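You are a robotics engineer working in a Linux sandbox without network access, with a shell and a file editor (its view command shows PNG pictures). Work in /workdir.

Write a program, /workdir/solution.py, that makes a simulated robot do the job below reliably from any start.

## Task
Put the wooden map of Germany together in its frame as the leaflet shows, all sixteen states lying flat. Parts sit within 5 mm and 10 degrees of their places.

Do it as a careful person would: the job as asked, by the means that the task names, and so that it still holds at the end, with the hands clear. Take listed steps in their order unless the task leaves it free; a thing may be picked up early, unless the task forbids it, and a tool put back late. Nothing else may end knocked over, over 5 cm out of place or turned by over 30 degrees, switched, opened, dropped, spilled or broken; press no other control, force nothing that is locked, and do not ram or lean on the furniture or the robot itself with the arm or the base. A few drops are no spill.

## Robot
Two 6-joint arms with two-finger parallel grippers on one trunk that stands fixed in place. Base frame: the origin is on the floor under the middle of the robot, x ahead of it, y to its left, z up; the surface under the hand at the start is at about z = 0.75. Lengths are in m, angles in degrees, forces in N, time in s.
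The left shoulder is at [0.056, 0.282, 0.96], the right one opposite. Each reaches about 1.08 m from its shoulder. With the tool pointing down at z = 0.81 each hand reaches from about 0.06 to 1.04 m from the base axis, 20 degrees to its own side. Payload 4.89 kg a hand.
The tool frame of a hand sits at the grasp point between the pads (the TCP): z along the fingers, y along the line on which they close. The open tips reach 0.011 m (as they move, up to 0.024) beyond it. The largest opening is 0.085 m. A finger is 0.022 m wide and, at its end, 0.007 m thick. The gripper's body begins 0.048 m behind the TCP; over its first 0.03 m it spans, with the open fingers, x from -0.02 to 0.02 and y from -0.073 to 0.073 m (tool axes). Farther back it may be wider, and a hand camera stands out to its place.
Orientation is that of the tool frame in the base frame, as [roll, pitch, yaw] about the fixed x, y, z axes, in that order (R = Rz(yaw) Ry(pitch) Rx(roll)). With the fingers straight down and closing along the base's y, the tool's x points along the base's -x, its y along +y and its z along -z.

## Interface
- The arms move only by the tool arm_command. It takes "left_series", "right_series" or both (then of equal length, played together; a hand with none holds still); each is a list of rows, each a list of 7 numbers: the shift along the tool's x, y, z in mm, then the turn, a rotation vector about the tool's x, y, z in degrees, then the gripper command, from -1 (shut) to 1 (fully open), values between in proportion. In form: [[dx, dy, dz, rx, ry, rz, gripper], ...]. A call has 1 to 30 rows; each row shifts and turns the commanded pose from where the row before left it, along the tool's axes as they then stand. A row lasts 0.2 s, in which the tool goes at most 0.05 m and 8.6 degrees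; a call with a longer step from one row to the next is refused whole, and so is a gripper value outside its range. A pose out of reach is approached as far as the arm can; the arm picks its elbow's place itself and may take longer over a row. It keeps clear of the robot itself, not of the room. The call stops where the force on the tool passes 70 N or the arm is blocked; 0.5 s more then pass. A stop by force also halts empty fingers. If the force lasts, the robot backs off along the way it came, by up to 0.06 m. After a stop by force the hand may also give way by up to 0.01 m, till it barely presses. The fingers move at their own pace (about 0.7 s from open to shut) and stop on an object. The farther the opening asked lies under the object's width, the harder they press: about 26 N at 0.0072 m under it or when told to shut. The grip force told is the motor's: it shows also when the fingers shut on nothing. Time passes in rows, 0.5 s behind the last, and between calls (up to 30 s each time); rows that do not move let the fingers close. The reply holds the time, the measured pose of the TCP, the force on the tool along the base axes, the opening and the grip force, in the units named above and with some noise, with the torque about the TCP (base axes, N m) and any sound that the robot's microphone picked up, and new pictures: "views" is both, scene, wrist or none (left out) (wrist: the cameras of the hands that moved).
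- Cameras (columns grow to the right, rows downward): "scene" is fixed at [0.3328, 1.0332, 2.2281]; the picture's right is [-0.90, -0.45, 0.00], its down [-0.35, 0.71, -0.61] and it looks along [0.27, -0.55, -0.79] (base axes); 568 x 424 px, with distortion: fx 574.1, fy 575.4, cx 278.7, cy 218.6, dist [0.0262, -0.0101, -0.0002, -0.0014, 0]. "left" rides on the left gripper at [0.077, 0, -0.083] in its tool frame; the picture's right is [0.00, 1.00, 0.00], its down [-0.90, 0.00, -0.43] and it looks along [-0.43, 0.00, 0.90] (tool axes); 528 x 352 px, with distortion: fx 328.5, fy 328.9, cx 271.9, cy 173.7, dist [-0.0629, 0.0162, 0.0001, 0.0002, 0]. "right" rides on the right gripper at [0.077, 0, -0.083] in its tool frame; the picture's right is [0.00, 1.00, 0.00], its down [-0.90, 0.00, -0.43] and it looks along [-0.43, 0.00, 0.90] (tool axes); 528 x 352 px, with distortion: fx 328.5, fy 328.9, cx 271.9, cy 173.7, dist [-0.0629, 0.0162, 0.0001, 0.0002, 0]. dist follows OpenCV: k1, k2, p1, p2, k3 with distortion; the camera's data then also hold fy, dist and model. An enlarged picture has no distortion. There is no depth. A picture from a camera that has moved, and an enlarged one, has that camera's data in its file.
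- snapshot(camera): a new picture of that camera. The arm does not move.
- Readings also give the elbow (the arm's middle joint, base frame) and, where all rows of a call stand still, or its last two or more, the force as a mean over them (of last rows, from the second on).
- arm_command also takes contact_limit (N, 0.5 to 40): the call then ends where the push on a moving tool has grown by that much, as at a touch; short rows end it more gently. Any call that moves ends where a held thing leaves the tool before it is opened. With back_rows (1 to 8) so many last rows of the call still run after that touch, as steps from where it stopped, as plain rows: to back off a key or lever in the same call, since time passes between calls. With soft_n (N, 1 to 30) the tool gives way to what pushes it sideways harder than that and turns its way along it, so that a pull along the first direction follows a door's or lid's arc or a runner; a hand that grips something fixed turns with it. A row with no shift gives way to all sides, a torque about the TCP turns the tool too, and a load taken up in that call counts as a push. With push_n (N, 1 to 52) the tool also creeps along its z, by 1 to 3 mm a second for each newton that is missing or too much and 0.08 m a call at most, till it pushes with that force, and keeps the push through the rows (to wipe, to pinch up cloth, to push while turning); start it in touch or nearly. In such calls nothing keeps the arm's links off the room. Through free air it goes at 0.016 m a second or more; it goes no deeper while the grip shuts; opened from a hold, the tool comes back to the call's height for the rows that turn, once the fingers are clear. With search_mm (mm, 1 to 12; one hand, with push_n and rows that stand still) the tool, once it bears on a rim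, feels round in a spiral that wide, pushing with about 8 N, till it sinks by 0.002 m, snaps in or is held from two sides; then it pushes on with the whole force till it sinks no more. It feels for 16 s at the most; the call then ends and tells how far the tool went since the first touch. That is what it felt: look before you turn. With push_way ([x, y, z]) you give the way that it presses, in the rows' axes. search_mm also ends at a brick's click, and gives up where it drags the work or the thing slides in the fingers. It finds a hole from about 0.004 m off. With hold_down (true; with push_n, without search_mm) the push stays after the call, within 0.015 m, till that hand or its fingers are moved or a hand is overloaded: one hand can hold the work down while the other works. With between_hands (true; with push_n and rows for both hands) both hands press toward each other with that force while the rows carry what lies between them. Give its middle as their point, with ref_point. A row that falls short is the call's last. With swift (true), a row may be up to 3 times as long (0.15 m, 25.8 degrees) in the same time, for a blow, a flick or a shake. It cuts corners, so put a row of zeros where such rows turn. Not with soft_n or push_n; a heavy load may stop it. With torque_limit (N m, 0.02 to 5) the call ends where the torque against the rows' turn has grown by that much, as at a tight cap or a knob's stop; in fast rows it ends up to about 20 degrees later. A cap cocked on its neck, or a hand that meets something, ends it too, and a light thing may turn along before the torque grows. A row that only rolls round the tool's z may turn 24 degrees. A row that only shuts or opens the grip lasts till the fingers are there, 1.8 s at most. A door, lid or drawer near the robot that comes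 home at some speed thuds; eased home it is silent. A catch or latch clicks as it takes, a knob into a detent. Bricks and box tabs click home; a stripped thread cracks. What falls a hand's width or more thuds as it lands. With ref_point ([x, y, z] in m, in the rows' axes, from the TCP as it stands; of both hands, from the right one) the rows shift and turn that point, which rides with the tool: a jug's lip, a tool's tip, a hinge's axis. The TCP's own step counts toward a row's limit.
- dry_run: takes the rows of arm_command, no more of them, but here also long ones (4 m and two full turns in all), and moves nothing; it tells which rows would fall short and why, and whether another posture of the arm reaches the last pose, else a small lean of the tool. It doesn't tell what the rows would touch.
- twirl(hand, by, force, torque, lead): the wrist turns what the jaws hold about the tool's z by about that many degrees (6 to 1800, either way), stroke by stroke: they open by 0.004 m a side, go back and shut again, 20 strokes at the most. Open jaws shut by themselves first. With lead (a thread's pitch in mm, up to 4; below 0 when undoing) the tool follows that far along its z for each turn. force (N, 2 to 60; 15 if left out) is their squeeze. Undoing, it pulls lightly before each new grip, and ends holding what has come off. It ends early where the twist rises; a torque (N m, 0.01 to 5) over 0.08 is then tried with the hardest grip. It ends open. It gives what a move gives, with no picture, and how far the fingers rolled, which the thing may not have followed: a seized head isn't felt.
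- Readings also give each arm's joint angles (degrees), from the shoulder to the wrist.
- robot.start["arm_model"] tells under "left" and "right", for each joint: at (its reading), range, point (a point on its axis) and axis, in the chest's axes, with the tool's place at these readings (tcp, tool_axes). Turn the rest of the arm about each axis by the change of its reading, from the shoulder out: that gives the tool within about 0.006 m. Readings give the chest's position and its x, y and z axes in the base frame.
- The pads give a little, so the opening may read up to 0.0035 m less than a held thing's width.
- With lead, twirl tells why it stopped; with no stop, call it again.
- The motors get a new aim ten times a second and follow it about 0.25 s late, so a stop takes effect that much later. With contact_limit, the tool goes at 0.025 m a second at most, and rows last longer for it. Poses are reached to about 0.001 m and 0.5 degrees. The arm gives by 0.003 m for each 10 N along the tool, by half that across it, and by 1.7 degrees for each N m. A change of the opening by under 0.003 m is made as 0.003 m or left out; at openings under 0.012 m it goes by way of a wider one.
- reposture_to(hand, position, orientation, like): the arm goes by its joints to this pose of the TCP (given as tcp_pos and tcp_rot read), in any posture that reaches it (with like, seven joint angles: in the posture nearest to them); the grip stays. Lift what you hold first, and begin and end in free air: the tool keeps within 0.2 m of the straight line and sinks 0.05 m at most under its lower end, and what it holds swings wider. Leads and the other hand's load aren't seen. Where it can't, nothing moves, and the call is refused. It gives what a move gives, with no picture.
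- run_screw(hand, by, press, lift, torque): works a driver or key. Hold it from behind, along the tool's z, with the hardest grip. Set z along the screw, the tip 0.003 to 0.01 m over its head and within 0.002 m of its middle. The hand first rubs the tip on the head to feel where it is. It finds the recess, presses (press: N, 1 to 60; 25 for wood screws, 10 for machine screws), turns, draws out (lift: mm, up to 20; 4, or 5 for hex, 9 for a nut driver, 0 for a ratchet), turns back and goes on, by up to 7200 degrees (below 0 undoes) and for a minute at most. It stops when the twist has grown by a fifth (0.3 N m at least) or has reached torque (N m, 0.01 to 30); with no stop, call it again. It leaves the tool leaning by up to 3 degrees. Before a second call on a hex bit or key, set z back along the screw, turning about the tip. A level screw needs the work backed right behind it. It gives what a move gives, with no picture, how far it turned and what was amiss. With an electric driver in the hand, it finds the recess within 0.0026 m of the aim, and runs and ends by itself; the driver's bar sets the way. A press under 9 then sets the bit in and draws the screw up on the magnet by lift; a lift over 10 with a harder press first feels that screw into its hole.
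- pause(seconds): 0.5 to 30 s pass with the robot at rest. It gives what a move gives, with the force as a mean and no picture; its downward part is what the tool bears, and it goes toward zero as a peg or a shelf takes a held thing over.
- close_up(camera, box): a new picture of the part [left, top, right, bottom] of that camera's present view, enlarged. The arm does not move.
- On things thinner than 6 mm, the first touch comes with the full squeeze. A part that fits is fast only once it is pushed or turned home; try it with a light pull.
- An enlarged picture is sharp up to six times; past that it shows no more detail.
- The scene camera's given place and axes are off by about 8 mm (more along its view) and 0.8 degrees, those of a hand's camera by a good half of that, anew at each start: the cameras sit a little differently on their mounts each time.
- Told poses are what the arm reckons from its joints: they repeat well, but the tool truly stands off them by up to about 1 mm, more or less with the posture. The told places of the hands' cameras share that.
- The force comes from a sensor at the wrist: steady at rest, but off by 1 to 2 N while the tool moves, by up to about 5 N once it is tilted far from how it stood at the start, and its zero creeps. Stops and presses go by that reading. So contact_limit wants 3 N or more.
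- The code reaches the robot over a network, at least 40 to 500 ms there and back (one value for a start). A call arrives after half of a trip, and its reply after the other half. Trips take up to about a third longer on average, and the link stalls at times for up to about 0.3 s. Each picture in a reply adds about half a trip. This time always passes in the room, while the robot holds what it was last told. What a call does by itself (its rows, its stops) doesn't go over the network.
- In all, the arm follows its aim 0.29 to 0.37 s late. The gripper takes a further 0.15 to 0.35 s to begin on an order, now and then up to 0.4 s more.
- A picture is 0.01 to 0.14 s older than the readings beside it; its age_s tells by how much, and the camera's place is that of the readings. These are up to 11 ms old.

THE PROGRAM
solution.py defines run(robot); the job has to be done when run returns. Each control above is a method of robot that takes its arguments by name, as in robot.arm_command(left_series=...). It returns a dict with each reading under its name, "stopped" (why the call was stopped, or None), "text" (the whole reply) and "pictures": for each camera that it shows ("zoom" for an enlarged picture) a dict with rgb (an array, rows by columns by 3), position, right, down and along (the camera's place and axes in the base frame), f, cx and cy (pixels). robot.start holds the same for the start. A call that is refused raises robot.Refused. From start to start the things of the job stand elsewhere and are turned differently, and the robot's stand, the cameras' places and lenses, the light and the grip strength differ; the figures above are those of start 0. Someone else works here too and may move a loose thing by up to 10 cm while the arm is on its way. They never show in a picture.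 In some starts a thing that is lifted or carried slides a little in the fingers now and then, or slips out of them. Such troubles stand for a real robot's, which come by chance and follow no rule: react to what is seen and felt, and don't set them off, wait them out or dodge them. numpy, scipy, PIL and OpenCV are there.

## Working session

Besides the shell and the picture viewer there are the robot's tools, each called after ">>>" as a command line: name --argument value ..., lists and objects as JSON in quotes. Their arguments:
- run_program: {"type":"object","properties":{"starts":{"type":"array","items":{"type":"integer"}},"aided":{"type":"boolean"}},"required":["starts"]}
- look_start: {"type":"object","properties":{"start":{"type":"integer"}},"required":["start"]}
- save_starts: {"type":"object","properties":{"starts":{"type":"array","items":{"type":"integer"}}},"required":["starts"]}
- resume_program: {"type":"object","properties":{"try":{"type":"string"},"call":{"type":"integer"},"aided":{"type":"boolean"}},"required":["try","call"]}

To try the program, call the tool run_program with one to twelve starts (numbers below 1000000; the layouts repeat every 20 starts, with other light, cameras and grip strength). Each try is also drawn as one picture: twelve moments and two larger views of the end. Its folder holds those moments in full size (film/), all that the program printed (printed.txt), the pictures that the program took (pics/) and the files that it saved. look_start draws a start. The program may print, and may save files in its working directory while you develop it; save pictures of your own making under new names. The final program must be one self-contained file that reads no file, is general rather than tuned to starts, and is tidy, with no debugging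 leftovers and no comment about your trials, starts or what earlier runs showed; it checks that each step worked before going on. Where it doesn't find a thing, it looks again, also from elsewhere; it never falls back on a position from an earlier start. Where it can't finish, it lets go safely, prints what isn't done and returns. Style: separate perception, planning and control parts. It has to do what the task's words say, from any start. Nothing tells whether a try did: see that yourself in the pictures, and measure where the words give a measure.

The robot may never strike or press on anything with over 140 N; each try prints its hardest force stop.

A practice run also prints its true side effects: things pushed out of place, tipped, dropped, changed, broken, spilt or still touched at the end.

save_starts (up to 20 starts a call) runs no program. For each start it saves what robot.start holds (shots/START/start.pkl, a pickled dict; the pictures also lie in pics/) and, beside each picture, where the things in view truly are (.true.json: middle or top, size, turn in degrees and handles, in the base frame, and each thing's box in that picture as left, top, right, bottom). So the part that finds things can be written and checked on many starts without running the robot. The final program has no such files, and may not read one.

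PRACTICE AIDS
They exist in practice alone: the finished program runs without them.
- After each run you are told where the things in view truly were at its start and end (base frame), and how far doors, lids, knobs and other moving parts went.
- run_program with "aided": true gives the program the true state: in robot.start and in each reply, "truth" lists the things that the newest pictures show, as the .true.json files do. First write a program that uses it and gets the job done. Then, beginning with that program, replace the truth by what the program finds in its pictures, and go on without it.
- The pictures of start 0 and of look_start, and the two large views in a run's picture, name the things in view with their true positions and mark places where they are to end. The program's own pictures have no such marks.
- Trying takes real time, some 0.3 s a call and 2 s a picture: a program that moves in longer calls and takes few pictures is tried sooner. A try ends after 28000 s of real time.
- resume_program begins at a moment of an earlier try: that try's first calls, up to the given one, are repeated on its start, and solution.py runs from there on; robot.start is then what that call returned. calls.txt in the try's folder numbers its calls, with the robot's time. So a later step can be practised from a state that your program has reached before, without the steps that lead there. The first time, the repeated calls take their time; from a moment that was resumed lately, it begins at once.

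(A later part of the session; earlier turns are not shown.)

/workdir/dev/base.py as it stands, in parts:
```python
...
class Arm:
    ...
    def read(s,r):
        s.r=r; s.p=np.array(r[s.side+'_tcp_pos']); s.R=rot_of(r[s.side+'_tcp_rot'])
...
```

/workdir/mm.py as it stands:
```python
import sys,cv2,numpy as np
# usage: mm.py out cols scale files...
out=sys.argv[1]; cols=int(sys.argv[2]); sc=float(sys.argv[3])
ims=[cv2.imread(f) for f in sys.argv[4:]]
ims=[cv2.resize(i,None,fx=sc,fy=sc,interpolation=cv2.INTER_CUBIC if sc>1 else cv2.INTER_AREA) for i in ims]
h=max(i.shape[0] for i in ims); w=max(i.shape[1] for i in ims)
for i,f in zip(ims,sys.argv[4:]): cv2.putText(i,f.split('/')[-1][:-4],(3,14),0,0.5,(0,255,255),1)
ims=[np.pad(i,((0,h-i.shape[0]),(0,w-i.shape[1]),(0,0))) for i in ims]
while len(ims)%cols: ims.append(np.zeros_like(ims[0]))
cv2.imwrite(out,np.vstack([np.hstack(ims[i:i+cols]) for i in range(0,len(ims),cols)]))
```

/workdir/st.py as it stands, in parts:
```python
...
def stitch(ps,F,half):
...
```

View /workdir/v/a.png

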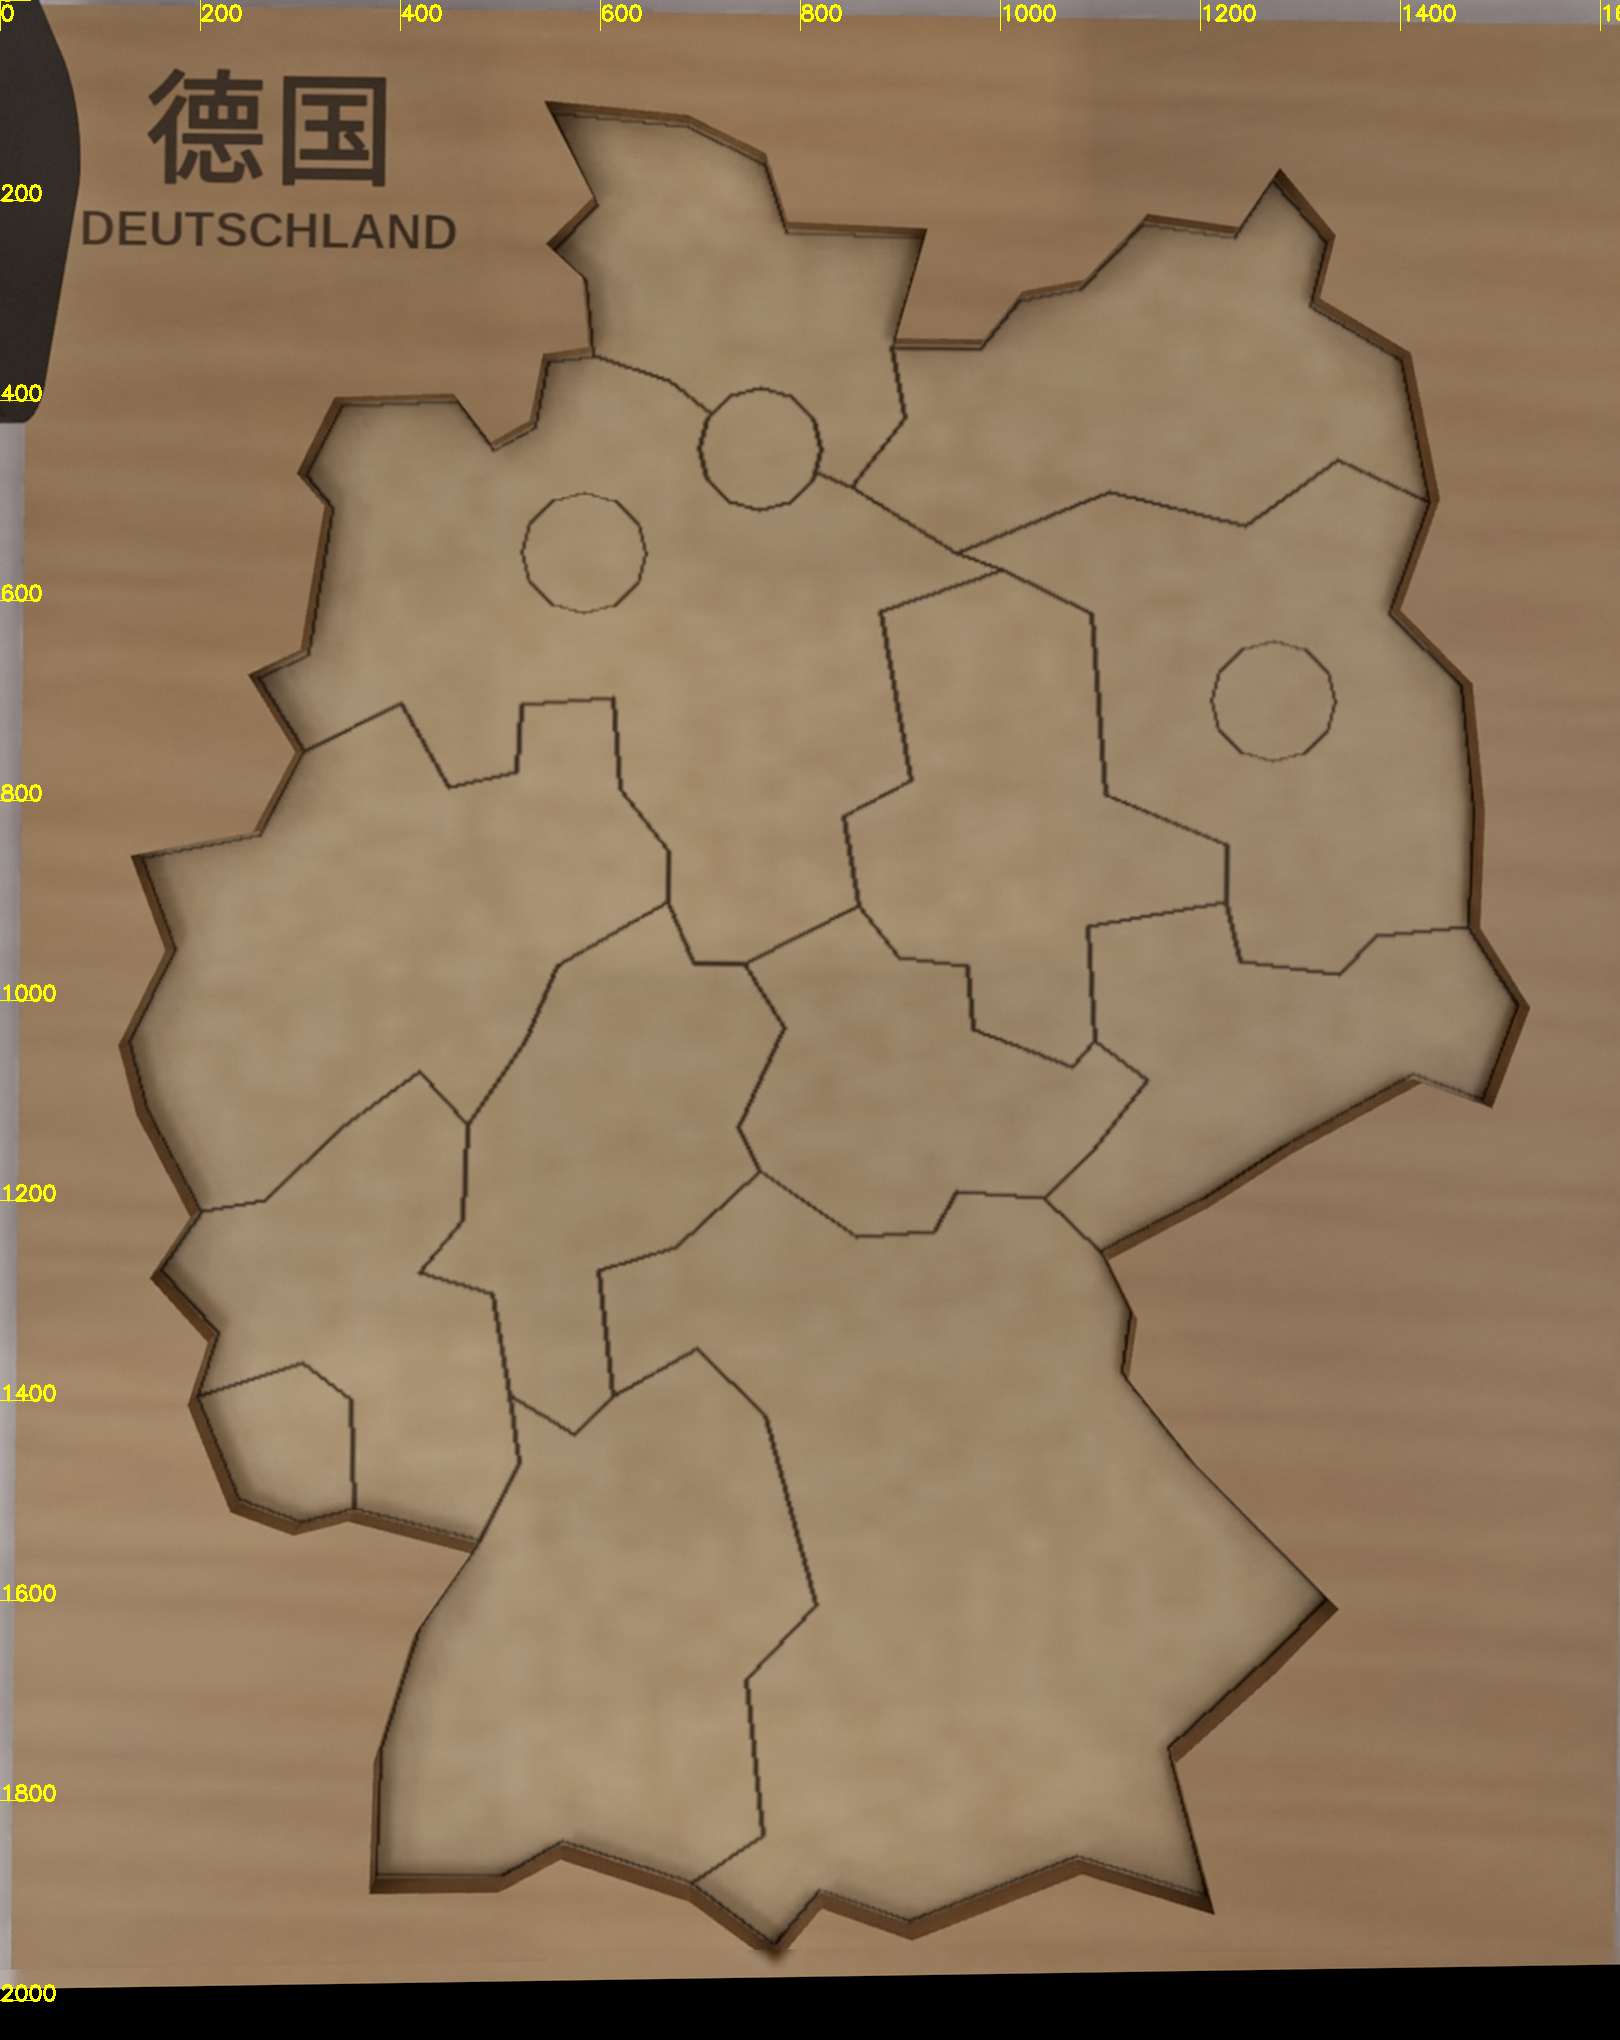

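```bash
cd /workdir; cat > dev/graph.py <<'E'
import numpy as np
A="553,113 688,126 763,163 785,232 922,237 892,348 983,348 1021,300 1083,288 1146,224 1237,237 1277,178 1327,241 1311,304 1401,358 1428,501 1389,613 1462,688 1474,810 1468,927 1519,1007 1483,1099 1413,1074 1290,1143 1204,1196 1101,1250 1131,1314 1122,1372 1190,1461 1327,1599 1168,1747 1206,1896 1077,1857 910,1920 820,1890 775,1943 692,1882 563,1841 501,1874 377,1874 382,1747 418,1631 480,1540 355,1508 302,1521 240,1499 199,1395 220,1332 161,1270 202,1211 148,1107 129,1042 177,949 142,860 261,834 304,751 258,679 309,653 334,510 306,473 341,405 456,402 493,450 536,426 548,362 595,356 587,279 554,244 599,205"
B="670,381 854,486 906,417 957,552 1110,492 1246,525 1338,460 1003,570 1092,613 1106,795 1227,845 1226,902 1240,961 1339,974 1377,936 1088,927 1095,1042 1073,1066 974,1029 968,966 900,957 859,906 844,817 912,779 881,611 746,963 694,963 668,902 669,851 621,790 613,698 522,704 517,772 449,787 402,703 558,965 526,1041 469,1124 420,1072 343,1127 265,1200 463,1220 420,1272 493,1294 511,1396 520,1462 574,1434 613,1395 598,1270 677,1247 760,1171 738,1127 785,1028 856,1236 935,1231 957,1192 1045,1198 1094,1151 1148,1080 697,1349 766,1416 817,1605 746,1680 764,1835 303,1363 351,1399 761,449 584,553 1274,701"
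px=np.array([[float(x) for x in p.split(',')] for p in (A+' '+B).split()])
V0=np.stack([px[:,0]/6-135,170-px[:,1]/6],1)
NA=69
def ix(s):
    o=[]
    for t in s.split():
        if '-' in t:
            a,b=t[1:].split('-'); a,b=int(a),int(b); r=list(range(a,b+1)) if b>=a else list(range(a,b-1,-1))
        else: r=[int(t[1:])]
        o+=[i-1+(NA if t[0]=='b' else 0) for i in r]
    return o
ST={k:ix(v) for k,v in dict(
 SH='a1-6 b3 b2 b67 b1 a66-69', MV='a6-16 b7-4 b2 b3', BB='a16-20 b15-8 b4-7', SN='a20-26 b57-59 b17 b16 b12-15',
 BY='a26-37 b64-60 b48-51 b54-57', BW='a37-43 b46 b45 b47 b48 b60-64', RP='a43 a44 b66 b65 a47-50 b41-38 b42-46',
 SL='a44-47 b65 b66', NW='a50-56 b35-28 b36-41', NI='a56-66 b1 b67 b2 b4 b8 b25-22 b26-35',
 ST='b8-12 b16-25', TH='b22-17 b59-57 b56-54 b51-53 b26', HE='b28-26 b53-47 b45-42 b38-36').items()}
HH,HB,BE=ix('b67-69')
from collections import Counter
cnt=Counter(tuple(sorted((p[i],p[(i+1)%len(p)]))) for p in ST.values() for i in range(len(p)))
INNER=[e for e,c in cnt.items() if c==2]; OUTER=[e for e,c in cnt.items() if c==1]
assert len(OUTER)==69,len(OUTER)
def offset(P,d):
    "mitred offset of a clockwise polygon, outward positive"
    t=np.roll(P,-1,0)-P; t/=np.linalg.norm(t,axis=1)[:,None]
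    n=np.stack([-t[:,1],t[:,0]],1); m=np.roll(n,1,0)
    return P+d*(n+m)/(1+(n*m).sum(1))[:,None]
E
cat > ba.py <<'E'
import sys; sys.path.insert(0,'dev')
from graph import *
import pickle,cv2
from scipy.spatial.transform import Rotation as Rot
from scipy.optimize import least_squares
from scipy import ndimage as ni
views=[]
for f,pose,g in [('f0',(0.593,0.054,-91),0),('f1',(0.593,0.054,-91),0),('f2',(0.593,0.054,-91),0),('frame0',(0.664,0.057,-90),1),('frame1',(0.664,0.057,-90),1)]:
    im,K,R,c=pickle.load(open(f'dev/{f}.pkl','rb'))
    Rf=Rot.from_euler('z',pose[2],degrees=True).as_matrix()
    views.append(dict(im=im,g=np.log(ni.gaussian_filter(im.astype(float).mean(2),0.8)+3),K=K,R=R@Rf,c=Rf.T@(c-[pose[0],pose[1],0.763])*1000,grp=g))
def proj(v,dp,P,fs=0):
    R=Rot.from_rotvec(dp[:3]/1000).as_matrix()@v['R']; q=(P-v['c']-dp[3:])@R.T
    return q[:,:2]/q[:,2:]*v['K'][0,0]*(1+fs/1000)+v['K'][:2,2]
nv=len(V0); circ=np.stack([np.cos(np.arange(12)*np.pi/6),np.sin(np.arange(12)*np.pi/6)],1)
rect=np.array([[-130,165],[130,165],[130,-165],[-130,-165.]])
def unpack(x): return x[:30].reshape(5,6),x[30:32],x[32],x[33],x[34:34+2*nv].reshape(-1,2),x[34+2*nv:].reshape(-1,2)
def segs(x):
    dp,fs,d,r,V,RIM=unpack(x); S=[];kind=[]
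    z=lambda p,h:np.append(p,h)
    for a,b in INNER:
        pa,pb=V[a],V[b]
        if b==HH: pb=pb+(pa-pb)/np.linalg.norm(pa-pb)*11
        S.append([z(pa,-d),z(pb,-d)]);kind.append(0)
    for c in (HH,HB,BE):
        for i in range(12): S.append([z(V[c]+r*circ[i],-d),z(V[c]+r*circ[(i+1)%12],-d)]);kind.append(0)
    for i in range(69): S.append([z(RIM[i],0),z(RIM[(i+1)%69],0)]);kind.append(1)
    for i in range(4): S.append([z(rect[i],0),z(rect[(i+1)%4],0)]);kind.append(2)
    return np.array(S),np.array(kind)
def measure(x,w):
    dp,fs,*_=unpack(x); S,kind=segs(x); M=[]
    for k,v in enumerate(views):
        ids=[];pts=[]
        for i,(s,kd) in enumerate(zip(S,kind)):
            L=np.linalg.norm(s[1]-s[0]); m=1.5 if L>6 else 1.0
            t=np.arange(m,L-m,1.0 if kd<2 else 2.0)/L
            if len(t)==0: continue
            P=s[0]+t[:,None]*(s[1]-s[0]); u=proj(v,dp[k],P,fs[v['grp']]); e=proj(v,dp[k],s,fs[v['grp']])
            d=(e[1]-e[0])/np.linalg.norm(e[1]-e[0]); n=np.array([-d[1],d[0]])
            out=np.array([-(s[1]-s[0])[1],(s[1]-s[0])[0],0])/L
            if ((proj(v,dp[k],P[:1]+out,fs[v['grp']])-u[:1])@n)[0]<0: n=-n
            o=np.arange(-w-3,w+3.01,0.25); q=u[:,None]+o[None,:,None]*n
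            H,W=v['g'].shape; ok=(q[...,0].min(1)>2)&(q[...,1].min(1)>2)&(q[...,0].max(1)<W-3)&(q[...,1].max(1)<H-3)
            pr=ni.map_coordinates(v['g'],[q[...,1],q[...,0]],order=1)
            if kd==0: r=ni.gaussian_filter1d(pr,5,axis=1,order=2)*16; th=0.03
            elif kd==1: r=ni.gaussian_filter1d(np.exp(pr),3,axis=1,order=1)*4/np.exp(pr.max(1))[:,None]; th=0.06
            else:
                rb=np.log((v['im'][...,2].astype(float)+3)) if 'b' not in v else v['b']; v['b']=rb
                pb=np.exp(ni.map_coordinates(rb,[q[...,1],q[...,0]],order=1))
                r=ni.gaussian_filter1d(pb,3,axis=1,order=1)*4/pb.max(1)[:,None]; th=0.1
                if (v['c'][:2]-P[0,:2])@out[:2]>0: continue
            r[:,:12]=0;r[:,-12:]=0
            j=r.argmax(1); ok&=(r.max(1)>th)&(j>12)&(j<len(o)-13)&(pr.max(1)>np.log(70))
            for a in np.where(ok)[0]:
                y0,y1,y2=r[a,j[a]-1:j[a]+2]; off=o[j[a]]+0.25*0.5*(y0-y2)/(y0-2*y1+y2)
                ids.append(i);pts.append(u[a]+off*n)
        M.append((np.array(ids),np.array(pts)))
    return M
def res(x,M,split=False):
    dp,fs,*_=unpack(x); S,kind=segs(x); out=[]
    for k,(v,(ids,pts)) in enumerate(zip(views,M)):
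        a=proj(v,dp[k],S[:,0],fs[v['grp']]);b=proj(v,dp[k],S[:,1],fs[v['grp']]); d=b-a; d/=np.linalg.norm(d,axis=1)[:,None]
        out.append((pts-a[ids])[:,0]*-d[ids,1]+(pts-a[ids])[:,1]*d[ids,0])
    if split: return out
    return np.concatenate(out+[(x-x0)[34:]*0.05,(x-x0)[:32]*0.02])
if __name__=='__main__':
    # starting guess: frame's own edges place view 0, read-off vertices follow it
    x0=np.r_[np.zeros(30),0,0,6,10.3,V0.ravel(),offset(V0[:69],0.5).ravel()]
    # coarse alignment of the other views by image shift search
    v=views[0]; x=x0.copy()
    S,kind=segs(x); P=np.concatenate([s[0]+np.linspace(.1,.9,8)[:,None]*(s[1]-s[0]) for s in S[kind==0]])
    from scipy.optimize import minimize
    for k,v in enumerate(views):
        rid=ni.gaussian_laplace(v['g'],2).clip(0,0.03)
        best=None
        rb=ni.gaussian_filter(rid,5)
        def sc(p,I): u=proj(v,p,P); return -ni.map_coordinates(I,[u[:,1],u[:,0]],order=1).mean()
        c=[(sc(np.array([0,0,w,a,b,h]),rb),a,b,w,h) for a in np.arange(-12,12,1.5) for b in np.arange(-12,12,1.5) for w in(-20,-10,0,10,20) for h in (-6,-3,0,3,6)]
        _,a,b,w,h=min(c); p=np.array([0,0,w,a,b,h])
        for I in(rb,ni.gaussian_filter(rid,2)): p=minimize(lambda p:sc(p,I)*1000,p,method='Powell').x if k else p*0
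        x[6*k:6*k+6]=p; print(k,p.round(1))
    for it,w in enumerate((30,6,4,3,2.5)):
        M=measure(x,5 if it==0 else w)
        if it==0:
            M2=measure(x,30); kd=segs(x)[1]
            M=[(np.r_[a[0][kd[a[0]]<2],b[0][kd[b[0]]==2]],np.r_[a[1][kd[a[0]]<2],b[1][kd[b[0]]==2]]) for a,b in zip(M,M2)]
        x=least_squares(res,x,args=(M,),loss='cauchy' if it else 'soft_l1',f_scale=1 if it<2 else 0.4,max_nfev=15).x
        kd=segs(x)[1]
        print(it,[[(int((kd[m[0]]==j).sum()),round(float(np.median(abs(r[kd[m[0]]==j]))),2)) for j in range(3)] for r,m in zip(res(x,M,True),M)],x[30:34].round(2))
    print(x[:30].reshape(5,6).round(2))
    dp,fs,d,r,V,RIM=unpack(x); pickle.dump((V,RIM,d,r,x),open('dev/ba.pkl','wb'))
E
time python3 ba.py
```

```text
0 [0. 0. 0. 0. 0. 0.]
1 [-3.6  6.2  1.5 -2.7  0.4  0.4]
2 [-1.1  1.7  0.4  5.9  3.   0.7]
3 [  6.6 -14.8 -21.1  -5.   -6.2  -1.5]
4 [ -1.2  -1.6 -22.5  -5.9  -3.   -1.8]
0 [[(1150, 0.19), (958, 0.18), (256, 0.48)], [(1148, 0.12), (868, 0.19), (273, 0.22)], [(1151, 0.13), (836, 0.17), (349, 0.22)], [(1011, 0.3), (571, 0.24), (214, 1.23)], [(1114, 0.22), (652, 0.24), (122, 0.13)]] [ 0.99  1.71  4.82 10.01]
1 [[(1137, 0.18), (948, 0.14), (311, 0.18)], [(1135, 0.11), (855, 0.16), (288, 0.13)], [(1138, 0.11), (819, 0.12), (335, 0.09)], [(1001, 0.27), (596, 0.15), (226, 0.19)], [(1101, 0.2), (745, 0.23), (117, 0.11)]] [ -0.58 -19.16   4.79  10.01]
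2 [[(1135, 0.17), (947, 0.11), (323, 0.17)], [(1135, 0.1), (853, 0.13), (287, 0.11)], [(1138, 0.1), (818, 0.09), (334, 0.08)], [(998, 0.25), (582, 0.13), (226, 0.15)], [(1101, 0.19), (741, 0.19), (118, 0.12)]] [ -0.12 -17.21   4.77  10.  ]
3 [[(1132, 0.17), (947, 0.1), (324, 0.17)], [(1132, 0.1), (856, 0.13), (274, 0.11)], [(1135, 0.1), (818, 0.09), (334, 0.08)], [(986, 0.24), (559, 0.13), (224, 0.15)], [(1098, 0.19), (723, 0.19), (117, 0.12)]] [ -0.19 -17.28   4.77  10.  ]
4 [[(1132, 0.17), (945, 0.1), (328, 0.17)], [(1133, 0.1), (851, 0.13), (268, 0.1)], [(1136, 0.1), (815, 0.08), (334, 0.08)], [(952, 0.23), (558, 0.12), (225, 0.15)], [(1097, 0.19), (700, 0.17), (117, 0.12)]] [ -0.21 -17.4    4.77  10.  ]
[[ -6.05   4.    11.52  -4.1    3.43  -4.99]
 [ -5.64   1.37  12.29  -3.45   5.17  -2.88]
 [ -0.9    0.04  11.43   6.04   4.3   -2.98]
 [  1.71 -10.19 -11.58  -7.15  -2.16 -10.43]
 [  1.37 -10.79 -11.38  -6.26  -2.46 -10.57]]
real	0m49.765s
user	1m4.916s
sys	0m2.560s
```

```bash
cd /workdir; cat > pc.py <<'E'
import sys; sys.path.insert(0,'dev')
from graph import *
import pickle,cv2,json
from scipy import ndimage as ni
from scipy.optimize import least_squares
from scipy.spatial.transform import Rotation as Rot
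from st import stitch,l
V,RIM,d,r,_=pickle.load(open('dev/ba.pkl','rb'))
names=dict(BY='bavaria',NI='lower saxony',NW='north rhine-westphalia',BW='baden-wuerttemberg',BB='brandenburg',MV='mecklenburg',ST='saxony-anhalt',HE='hesse',RP='rhineland-palatinate',SN='saxony',TH='thuringia',SH='schleswig-holstein',SL='saarland')
T={t['name']:t for t in json.load(open('shots/3/pics/000_scene.true.json'))['things']}
def poly(k,gf,gp):
    W=V.copy(); W[:69]=offset(RIM,-gf); return offset(W[ST[k]],-gp)
tiles=[];res_all={}
for k,n in names.items():
    ps=[x[2] for x in l if x[0]==n+' piece']; t=T[n+' piece']
    im,K,R,c=stitch(ps,1600,(0.33,0.33)); 
    lab=ni.gaussian_filter(im.astype(float),(0.8,0.8,0))
    P0=poly(k,0.5,0.5); ctr=(P0.max(0)+P0.min(0))/2; ztop=t['foot_top_z'][0]+0.006
    def pr(x,P,z=0):
        a=np.radians(x[2]); Q=(P-ctr)@np.array([[np.cos(a),np.sin(a)],[-np.sin(a),np.cos(a)]])+x[:2]
        q=(np.c_[Q/1000,np.full(len(Q),ztop+(x[3]+z)/1000)]-c)@R.T
        return q[:,:2]/q[:,2:]*K[0,0]+K[:2,2]
    x=np.array([t['centre'][0]*1000,t['centre'][1]*1000,t['yaw'],0,0.5,0.5]); x00=x.copy()
    def samples(x):
        P=poly(k,x[4],x[5]); ids=[];pts=[]
        for i in range(len(P)):
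            a,b=P[i],P[(i+1)%len(P)]; L=np.linalg.norm(b-a)
            if HH in(ST[k][i],ST[k][(i+1)%len(P)]): continue
            for s in np.arange(1.2,L-1.2,0.5): ids.append(i);pts.append(a+(b-a)*s/L)
        return np.array(ids),np.array(pts)
    G=np.sqrt(sum(ni.gaussian_gradient_magnitude(lab[...,j],1.5)**2 for j in range(3)))
    ids,pts=samples(x); best=None
    Gb=ni.gaussian_filter(G,2)
    cs=[]
    for a in np.arange(-14,14,0.7):
        for b in np.arange(-14,14,0.7):
            for w in(-2,-1,0,1,2):
              for h in (0,4):
                y=x+[a,b,w,h,0,0]; u=pr(y,pts[::4]); cs.append((np.sqrt(Gb[u[:,1].astype(int).clip(0,1055),u[:,0].astype(int).clip(0,1055)]).mean(),a,b,w,h))
    _,a,b,w,h=max(cs); x=x+[a,b,w,h,0,0]
    for w in(8,5,3,2):
        ids,pts=samples(x); E=pr(x,poly(k,x[4],x[5])); dd=np.roll(E,-1,0)-E; dd/=np.linalg.norm(dd,axis=1)[:,None]; nn=np.stack([-dd[:,1],dd[:,0]],1)[ids]
        u=pr(x,pts); o=np.arange(-w-3,w+3.01,0.25); q=u[:,None]+o[None,:,None]*nn[:,None]
        g=np.sqrt(sum(ni.gaussian_filter1d(ni.map_coordinates(lab[...,j],[q[...,1],q[...,0]],order=1),3,axis=1,order=1)**2 for j in range(3)))
        g[:,:12]=0;g[:,-12:]=0; m=u+o[g.argmax(1)][:,None]*nn
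        def f(x):
            E=pr(x,poly(k,x[4],x[5])); dd=np.roll(E,-1,0)-E; dd/=np.linalg.norm(dd,axis=1)[:,None]
            return np.r_[((m-E[ids])*np.stack([-dd[:,1],dd[:,0]],1)[ids]).sum(1),(x[4]-0.5)*0.1]
        x=least_squares(f,x,loss='cauchy',f_scale=0.4).x
    rr=f(x)[:-1]; em=[np.median(rr[ids==i])*0.15 for i in np.unique(ids)]
    # knob top: circle search
    th=np.linspace(0,2*np.pi,60,endpoint=False); C=np.stack([np.cos(th),np.sin(th)],1)
    cs=[]
    for a in np.arange(P0[:,0].min()+6,P0[:,0].max()-6,0.7):
        for b in np.arange(P0[:,1].min()+6,P0[:,1].max()-6,0.7):
            u=pr(x,np.array([a,b])+6*C,16); cs.append((np.sqrt(Gb[u[:,1].astype(int).clip(0,1055),u[:,0].astype(int).clip(0,1055)]).mean(),a,b))
    kn=np.array(max(cs)[1:])
    from scipy.optimize import minimize
    def fk(p): u=pr(x,p[:2]+p[2]*C,16.5); return -np.sqrt(ni.map_coordinates(G,[u[:,1],u[:,0]],order=1)).mean()
    kk=minimize(fk,np.r_[kn,6],method='Nelder-Mead',options=dict(initial_simplex=np.r_[kn,6]+np.vstack([np.zeros(3),0.3*np.eye(3)]))).x
    print(k,'d',(x-x00)[:4].round(2),'gf %.2f gp %.2f'%(x[4],x[5]),'med',np.median(abs(rr)).round(2),'edge max mm',np.abs(em).max().round(2),'size',np.ptp(P0,axis=0).round(1),t['size'],'knob',kk.round(2))
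    res_all[k]=(x,kk)
    o=im.copy(); cv2.polylines(o,[(pr(x,poly(k,x[4],x[5]))*16).astype(np.int32)],True,(255,255,0),1,cv2.LINE_AA,4); cv2.polylines(o,[(pr(x,kk[:2]+kk[2]*C,16.5)*16).astype(np.int32)],True,(0,255,0),1,cv2.LINE_AA,4)
    cv2.imwrite(f'v/p_{k}.png',o[:,:,::-1])
pickle.dump(res_all,open('dev/pc.pkl','wb'))
E
time python3 pc.py; python3 mm.py v/a.png 5 0.38 v/p_*.png
```

```text
BY d [ 1.65 -8.95 -0.06  6.13] gf 0.35 gp 0.48 med 0.25 edge max mm 0.23 size [119.3 125.9] [0.119, 0.126, 0.024] knob [ 23.51 -78.7    5.9 ]
NI d [-2.54 -2.1   0.01 -7.08] gf 0.51 gp 0.48 med 0.34 edge max mm 0.29 size [119.2  98.4] [0.119, 0.099, 0.024] knob [-12.05  55.48   6.1 ]
NW d [-1.56 -1.99  0.16 -8.23] gf 0.52 gp 0.39 med 0.23 edge max mm 0.18 size [86.7 83.8] [0.087, 0.084, 0.024] knob [-69.91  19.6    5.94]
BW d [ 1.02 -9.65  0.17  6.3 ] gf 0.59 gp 0.37 med 0.25 edge max mm 0.15 size [70.4 86.9] [0.07, 0.087, 0.024] knob [ -41.84 -120.8     5.82]
BB d [ 1.14 -9.74  0.37  5.02] gf 0.54 gp 0.30 med 0.25 edge max mm 0.19 size [83.3 83.3] [0.083, 0.083, 0.024] knob [86.2  29.69  6.21]
MV d [-1.96 -1.68 -0.44 -8.48] gf 0.41 gp 0.45 med 0.25 edge max mm 0.16 size [93.2 60.2] [0.093, 0.06, 0.024] knob [ 56.96 109.71   5.96]
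ST d [-2.09 -1.64 -0.34 -7.36] gf 0.50 gp 0.47 med 0.25 edge max mm 0.22 size [62.  80.2] [0.062, 0.08, 0.024] knob [30.91 27.66  5.92]
HE d [ 2.05 -9.23  0.69  6.51] gf 0.50 gp 0.49 med 0.26 edge max mm 0.15 size [57.9 86.3] [0.058, 0.086, 0.024] knob [-32.85 -11.47   5.61]
RP d [ 1.55 -9.49  0.5   5.61] gf 0.36 gp 0.44 med 0.25 edge max mm 0.11 size [57.7 75.7] [0.058, 0.076, 0.024] knob [-82.52 -38.06   5.93]
SN d [-1.6  -2.44  0.19 -8.19] gf 0.45 gp 0.48 med 0.24 edge max mm 0.19 size [76.  56.5] [0.076, 0.056, 0.024] knob [68.2  -3.3   5.96]
TH d [-2.35 -2.25 -0.17 -7.21] gf 0.50 gp 0.49 med 0.25 edge max mm 0.3 size [65.8 53.2] [0.066, 0.053, 0.024] knob [ 8.63 -8.69  5.94]
SH d [ 1.68 -9.41  0.01  6.13] gf 0.44 gp 0.46 med 0.24 edge max mm 0.07 size [59.1 59.4] [0.059, 0.059, 0.024] knob [-22.81 130.04   6.02]
SL d [ 2.03 -9.25  0.09 -9.15] gf 0.44 gp -0.23 med 0.21 edge max mm 0.04 size [24.4 25.1] [0.024, 0.025, 0.024] knob [-87.39 -68.13   6.25]
real	0m16.668s
user	0m17.328s
sys	0m0.306s
```

View /workdir/v/a.png

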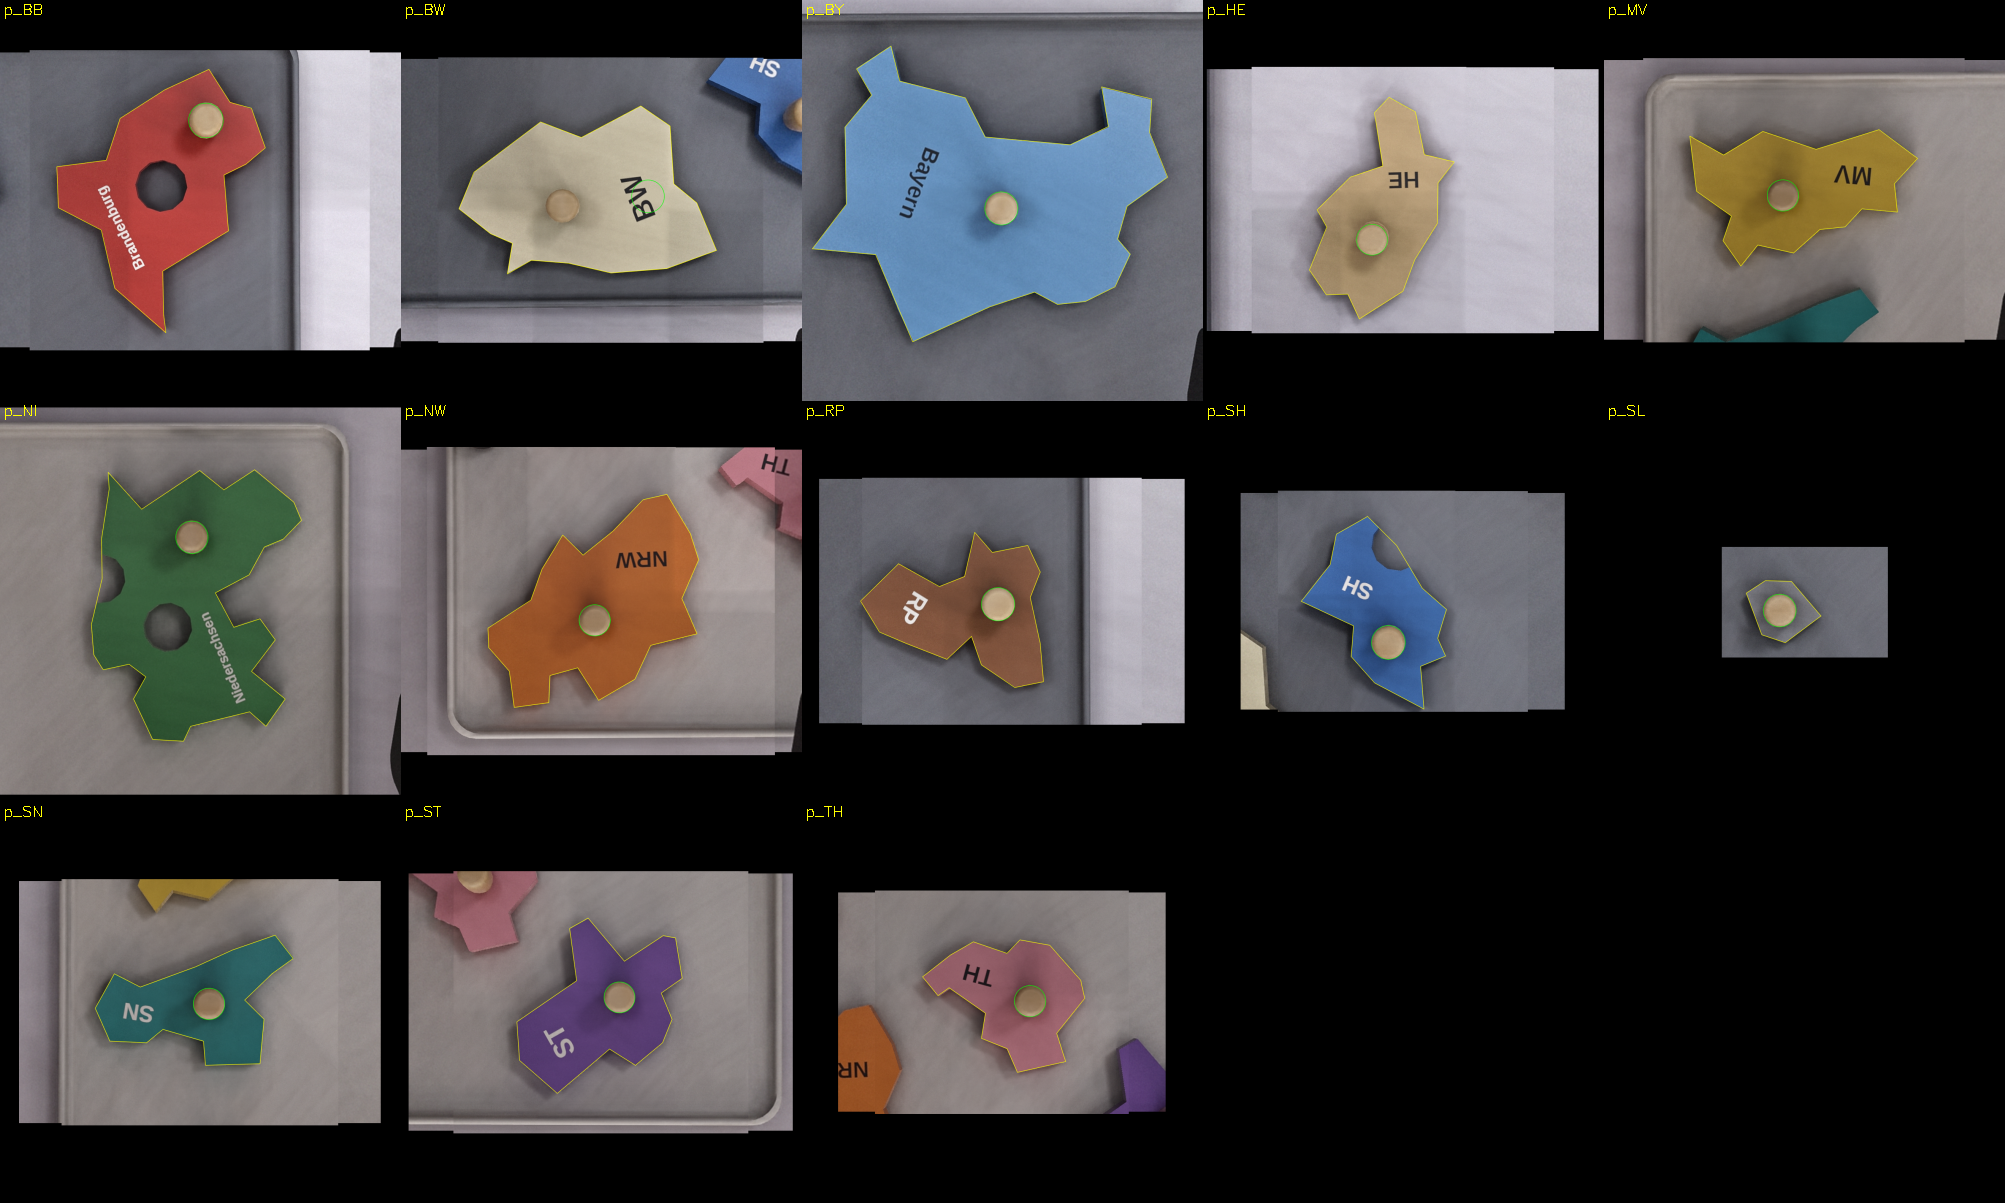

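```bash
cd /workdir; python3 - <<'E'
import re
s=open('pc.py').read()
s=s.replace("kn=np.array(max(cs)[1:])","kn=np.array(max(c for c in cs if k!='BW' or c[2]>-105)[1:])")
s=s.replace("    res_all[k]=(x,kk)","""    for kk2,c in (('BB',BE),('NI',HB),('NI',HH),('SH',HH)):
        if kk2==k:
            a=np.arange(12)*np.pi/6+np.pi/12; rs=np.arange(9,11.5,0.02); out=[]
            for aa in a:
                u=pr(x,V[c]+rs[:,None]*[np.cos(aa),np.sin(aa)]); g=ni.map_coordinates(G,[u[:,1],u[:,0]],order=1); out.append(round(rs[g.argmax()],2))
            print('   hole apothem',c,out)
    res_all[k]=(x,kk)""")
open('pc.py','w').write(s)
E
python3 pc.py | grep -E "BW|hole"
cat > reach.py <<'E'
import json,numpy as np,pickle
T={}
for s in range(20):
    for c in ['scene','left','right']:
        for t in json.load(open(f'shots/{s}/pics/000_{c}.true.json'))['things']: T.setdefault(t['name'],{})[s]=t
for s in range(20):
    f=T['map frame'][s]; a=np.radians(f['yaw']); Rm=np.array([[np.cos(a),-np.sin(a)],[np.sin(a),np.cos(a)]])
    w=lambda p:np.array(f['centre'][:2])+Rm@np.array(p)/1000
    loc=lambda n:(Rm.T@(np.array(T[n][s]['centre'][:2])-f['centre'][:2])*1000).round().astype(int)
    d=lambda p,sg:round(float(np.linalg.norm(p-[0.06,0.42*sg])),3)
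    m=pickle.load(open(f'shots/{s}/start.pkl','rb'))['arm_model']
    print(s,'SH L',d(w([-23,130]),1),'BB L',d(w([86,30]),1),'BE L',d(w([77,53]),1),'MV R',d(w([57,110]),-1),'HH R',d(w([-8,95]),-1),'HB R',d(w([-38,78]),-1),'NW R',d(w([-70,20]),-1),'| ST pick',d(np.array(T['saxony-anhalt piece'][s]['centre'][:2]),-1),loc('saxony-anhalt piece'),'HE',loc('hesse piece'),m['left']['point'][0])
E
python3 reach.py
```

```text
   hole apothem 136 [np.float64(9.0), np.float64(9.0), np.float64(9.0), np.float64(9.0), np.float64(9.0), np.float64(9.0), np.float64(9.0), np.float64(9.0), np.float64(9.0), np.float64(9.0), np.float64(9.0), np.float64(9.0)]
   hole apothem 135 [np.float64(9.0), np.float64(9.0), np.float64(9.0), np.float64(9.0), np.float64(9.0), np.float64(9.0), np.float64(9.0), np.float64(9.0), np.float64(9.0), np.float64(9.0), np.float64(9.0), np.float64(9.0)]
BW d [ 1.02 -9.65  0.17  6.3 ] gf 0.59 gp 0.37 med 0.25 edge max mm 0.15 size [70.4 86.9] [0.07, 0.087, 0.024] knob [-40.74 -62.11   6.15]
   hole apothem 137 [np.float64(9.0), np.float64(9.0), np.float64(9.0), np.float64(9.0), np.float64(9.0), np.float64(9.0), np.float64(9.0), np.float64(9.0), np.float64(9.0), np.float64(9.0), np.float64(9.0), np.float64(9.0)]
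   hole apothem 135 [np.float64(9.0), np.float64(9.0), np.float64(9.0), np.float64(9.0), np.float64(9.0), np.float64(9.0), np.float64(9.0), np.float64(9.0), np.float64(9.0), np.float64(9.0), np.float64(9.0), np.float64(9.0)]
0 SH L 0.908 BB L 0.868 BE L 0.883 MV R 0.919 HH R 0.937 HB R 0.939 NW R 0.909 | ST pick 0.853 [241 111] HE [-396  107] [0.06, 0.42, 0.0]
1 SH L 0.827 BB L 0.808 BE L 0.82 MV R 0.794 HH R 0.812 HB R 0.813 NW R 0.785 | ST pick 0.884 [305 275] HE [-389  125] [0.06, 0.42, 0.0]
2 SH L 0.937 BB L 0.9 BE L 0.914 MV R 0.912 HH R 0.928 HB R 0.929 NW R 0.897 | ST pick 0.999 [186 249] HE [-393   89] [0.06, 0.42, 0.0]
3 SH L 0.809 BB L 0.777 BE L 0.791 MV R 0.828 HH R 0.851 HB R 0.855 NW R 0.83 | ST pick 0.757 [246 117] HE [-503   66] [0.06, 0.42, 0.0]
4 SH L 0.823 BB L 0.806 BE L 0.818 MV R 0.793 HH R 0.81 HB R 0.811 NW R 0.781 | ST pick 0.856 [302 244] HE [-503  121] [0.06, 0.42, 0.0]
5 SH L 0.841 BB L 0.816 BE L 0.829 MV R 0.865 HH R 0.881 HB R 0.882 NW R 0.851 | ST pick 0.939 [241 248] HE [-470  173] [0.06, 0.42, 0.0]
6 SH L 0.879 BB L 0.862 BE L 0.874 MV R 0.796 HH R 0.81 HB R 0.809 NW R 0.777 | ST pick 0.856 [261 226] HE [-405   92] [0.06, 0.42, 0.0]
7 SH L 0.822 BB L 0.789 BE L 0.803 MV R 0.839 HH R 0.861 HB R 0.865 NW R 0.839 | ST pick 0.757 [244 103] HE [-394   98] [0.06, 0.42, 0.0]
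8 SH L 0.874 BB L 0.852 BE L 0.864 MV R 0.791 HH R 0.807 HB R 0.808 NW R 0.779 | ST pick 0.848 [271 234] HE [-400   83] [0.06, 0.42, 0.0]
9 SH L 0.967 BB L 0.954 BE L 0.966 MV R 0.862 HH R 0.868 HB R 0.862 NW R 0.822 | ST pick 0.958 [253 235] HE [-505  142] [0.06, 0.42, 0.0]
10 SH L 0.94 BB L 0.919 BE L 0.932 MV R 0.875 HH R 0.885 HB R 0.882 NW R 0.845 | ST pick 0.962 [374 247] HE [-503  143] [0.06, 0.42, 0.0]
11 SH L 0.911 BB L 0.894 BE L 0.905 MV R 0.838 HH R 0.849 HB R 0.846 NW R 0.811 | ST pick 0.927 [216 241] HE [-398  115] [0.06, 0.42, 0.0]
12 SH L 0.902 BB L 0.871 BE L 0.885 MV R 0.873 HH R 0.889 HB R 0.889 NW R 0.858 | ST pick 0.976 [219 272] HE [-395  134] [0.06, 0.42, 0.0]
13 SH L 0.748 BB L 0.721 BE L 0.734 MV R 0.764 HH R 0.791 HB R 0.797 NW R 0.776 | ST pick 0.852 [242 292] HE [-515   61] [0.06, 0.42, 0.0]
14 SH L 0.839 BB L 0.81 BE L 0.824 MV R 0.792 HH R 0.813 HB R 0.816 NW R 0.791 | ST pick 0.865 [286 270] HE [-409   93] [0.06, 0.42, 0.0]
15 SH L 0.872 BB L 0.85 BE L 0.862 MV R 0.786 HH R 0.803 HB R 0.804 NW R 0.774 | ST pick 0.87 [242 256] HE [-514   39] [0.06, 0.42, 0.0]
16 SH L 0.867 BB L 0.834 BE L 0.848 MV R 0.835 HH R 0.855 HB R 0.858 NW R 0.831 | ST pick 0.936 [395 308] HE [-394  110] [0.06, 0.42, 0.0]
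17 SH L 0.844 BB L 0.794 BE L 0.811 MV R 0.893 HH R 0.919 HB R 0.924 NW R 0.903 | ST pick 0.935 [218 242] HE [-508   99] [0.06, 0.42, 0.0]
18 SH L 0.778 BB L 0.754 BE L 0.767 MV R 0.74 HH R 0.765 HB R 0.77 NW R 0.749 | ST pick 0.815 [284 282] HE [-505  119] [0.06, 0.42, 0.0]
19 SH L 0.886 BB L 0.872 BE L 0.883 MV R 0.808 HH R 0.819 HB R 0.817 NW R 0.783 | ST pick 0.887 [334 241] HE [-408  132] [0.06, 0.42, 0.0]
```

```bash
cd /workdir; cat > orth.py <<'E'
import pickle,cv2,numpy as np,json
tiles=[]
for s in range(20):
    d=pickle.load(open(f'shots/{s}/start.pkl','rb')); p=d['pictures']['scene']
    f=[t for t in json.load(open(f'shots/{s}/pics/000_scene.true.json'))['things'] if t['name']=='map frame'][0]
    a=np.radians(f['yaw']); X,Y=np.meshgrid(np.arange(-650,550,2.5),-np.arange(-550,250,2.5))
    P=np.stack([f['centre'][0]+(np.cos(a)*X-np.sin(a)*Y)/1000,f['centre'][1]+(np.sin(a)*X+np.cos(a)*Y)/1000,np.full_like(X,0.752)],-1)
    q=(P-p['position'])@np.array([p['right'],p['down'],p['along']]).T
    x,y=q[...,0]/q[...,2],q[...,1]/q[...,2]; r2=x*x+y*y; k=1+p['dist'][0]*r2+p['dist'][1]*r2*r2
    o=cv2.remap(p['rgb'],(p['f']*x*k+p['cx']).astype('f4'),(p['fy']*y*k+p['cy']).astype('f4'),1)
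    for g in range(-600,600,100): cv2.line(o,(int((g+650)/2.5),0),(int((g+650)/2.5),8),(255,255,0))
    for g in range(-200,600,100): cv2.line(o,(0,int((550-g)/2.5)),(8,int((550-g)/2.5)),(255,255,0))
    cv2.putText(o,str(s),(10,30),0,0.8,(255,255,0),2); tiles.append(o)
cv2.imwrite('v/a.png',np.vstack([np.hstack(tiles[i:i+4]) for i in range(0,20,4)])[:,:,::-1])
E
python3 orth.py
```

```text
(no output)
```

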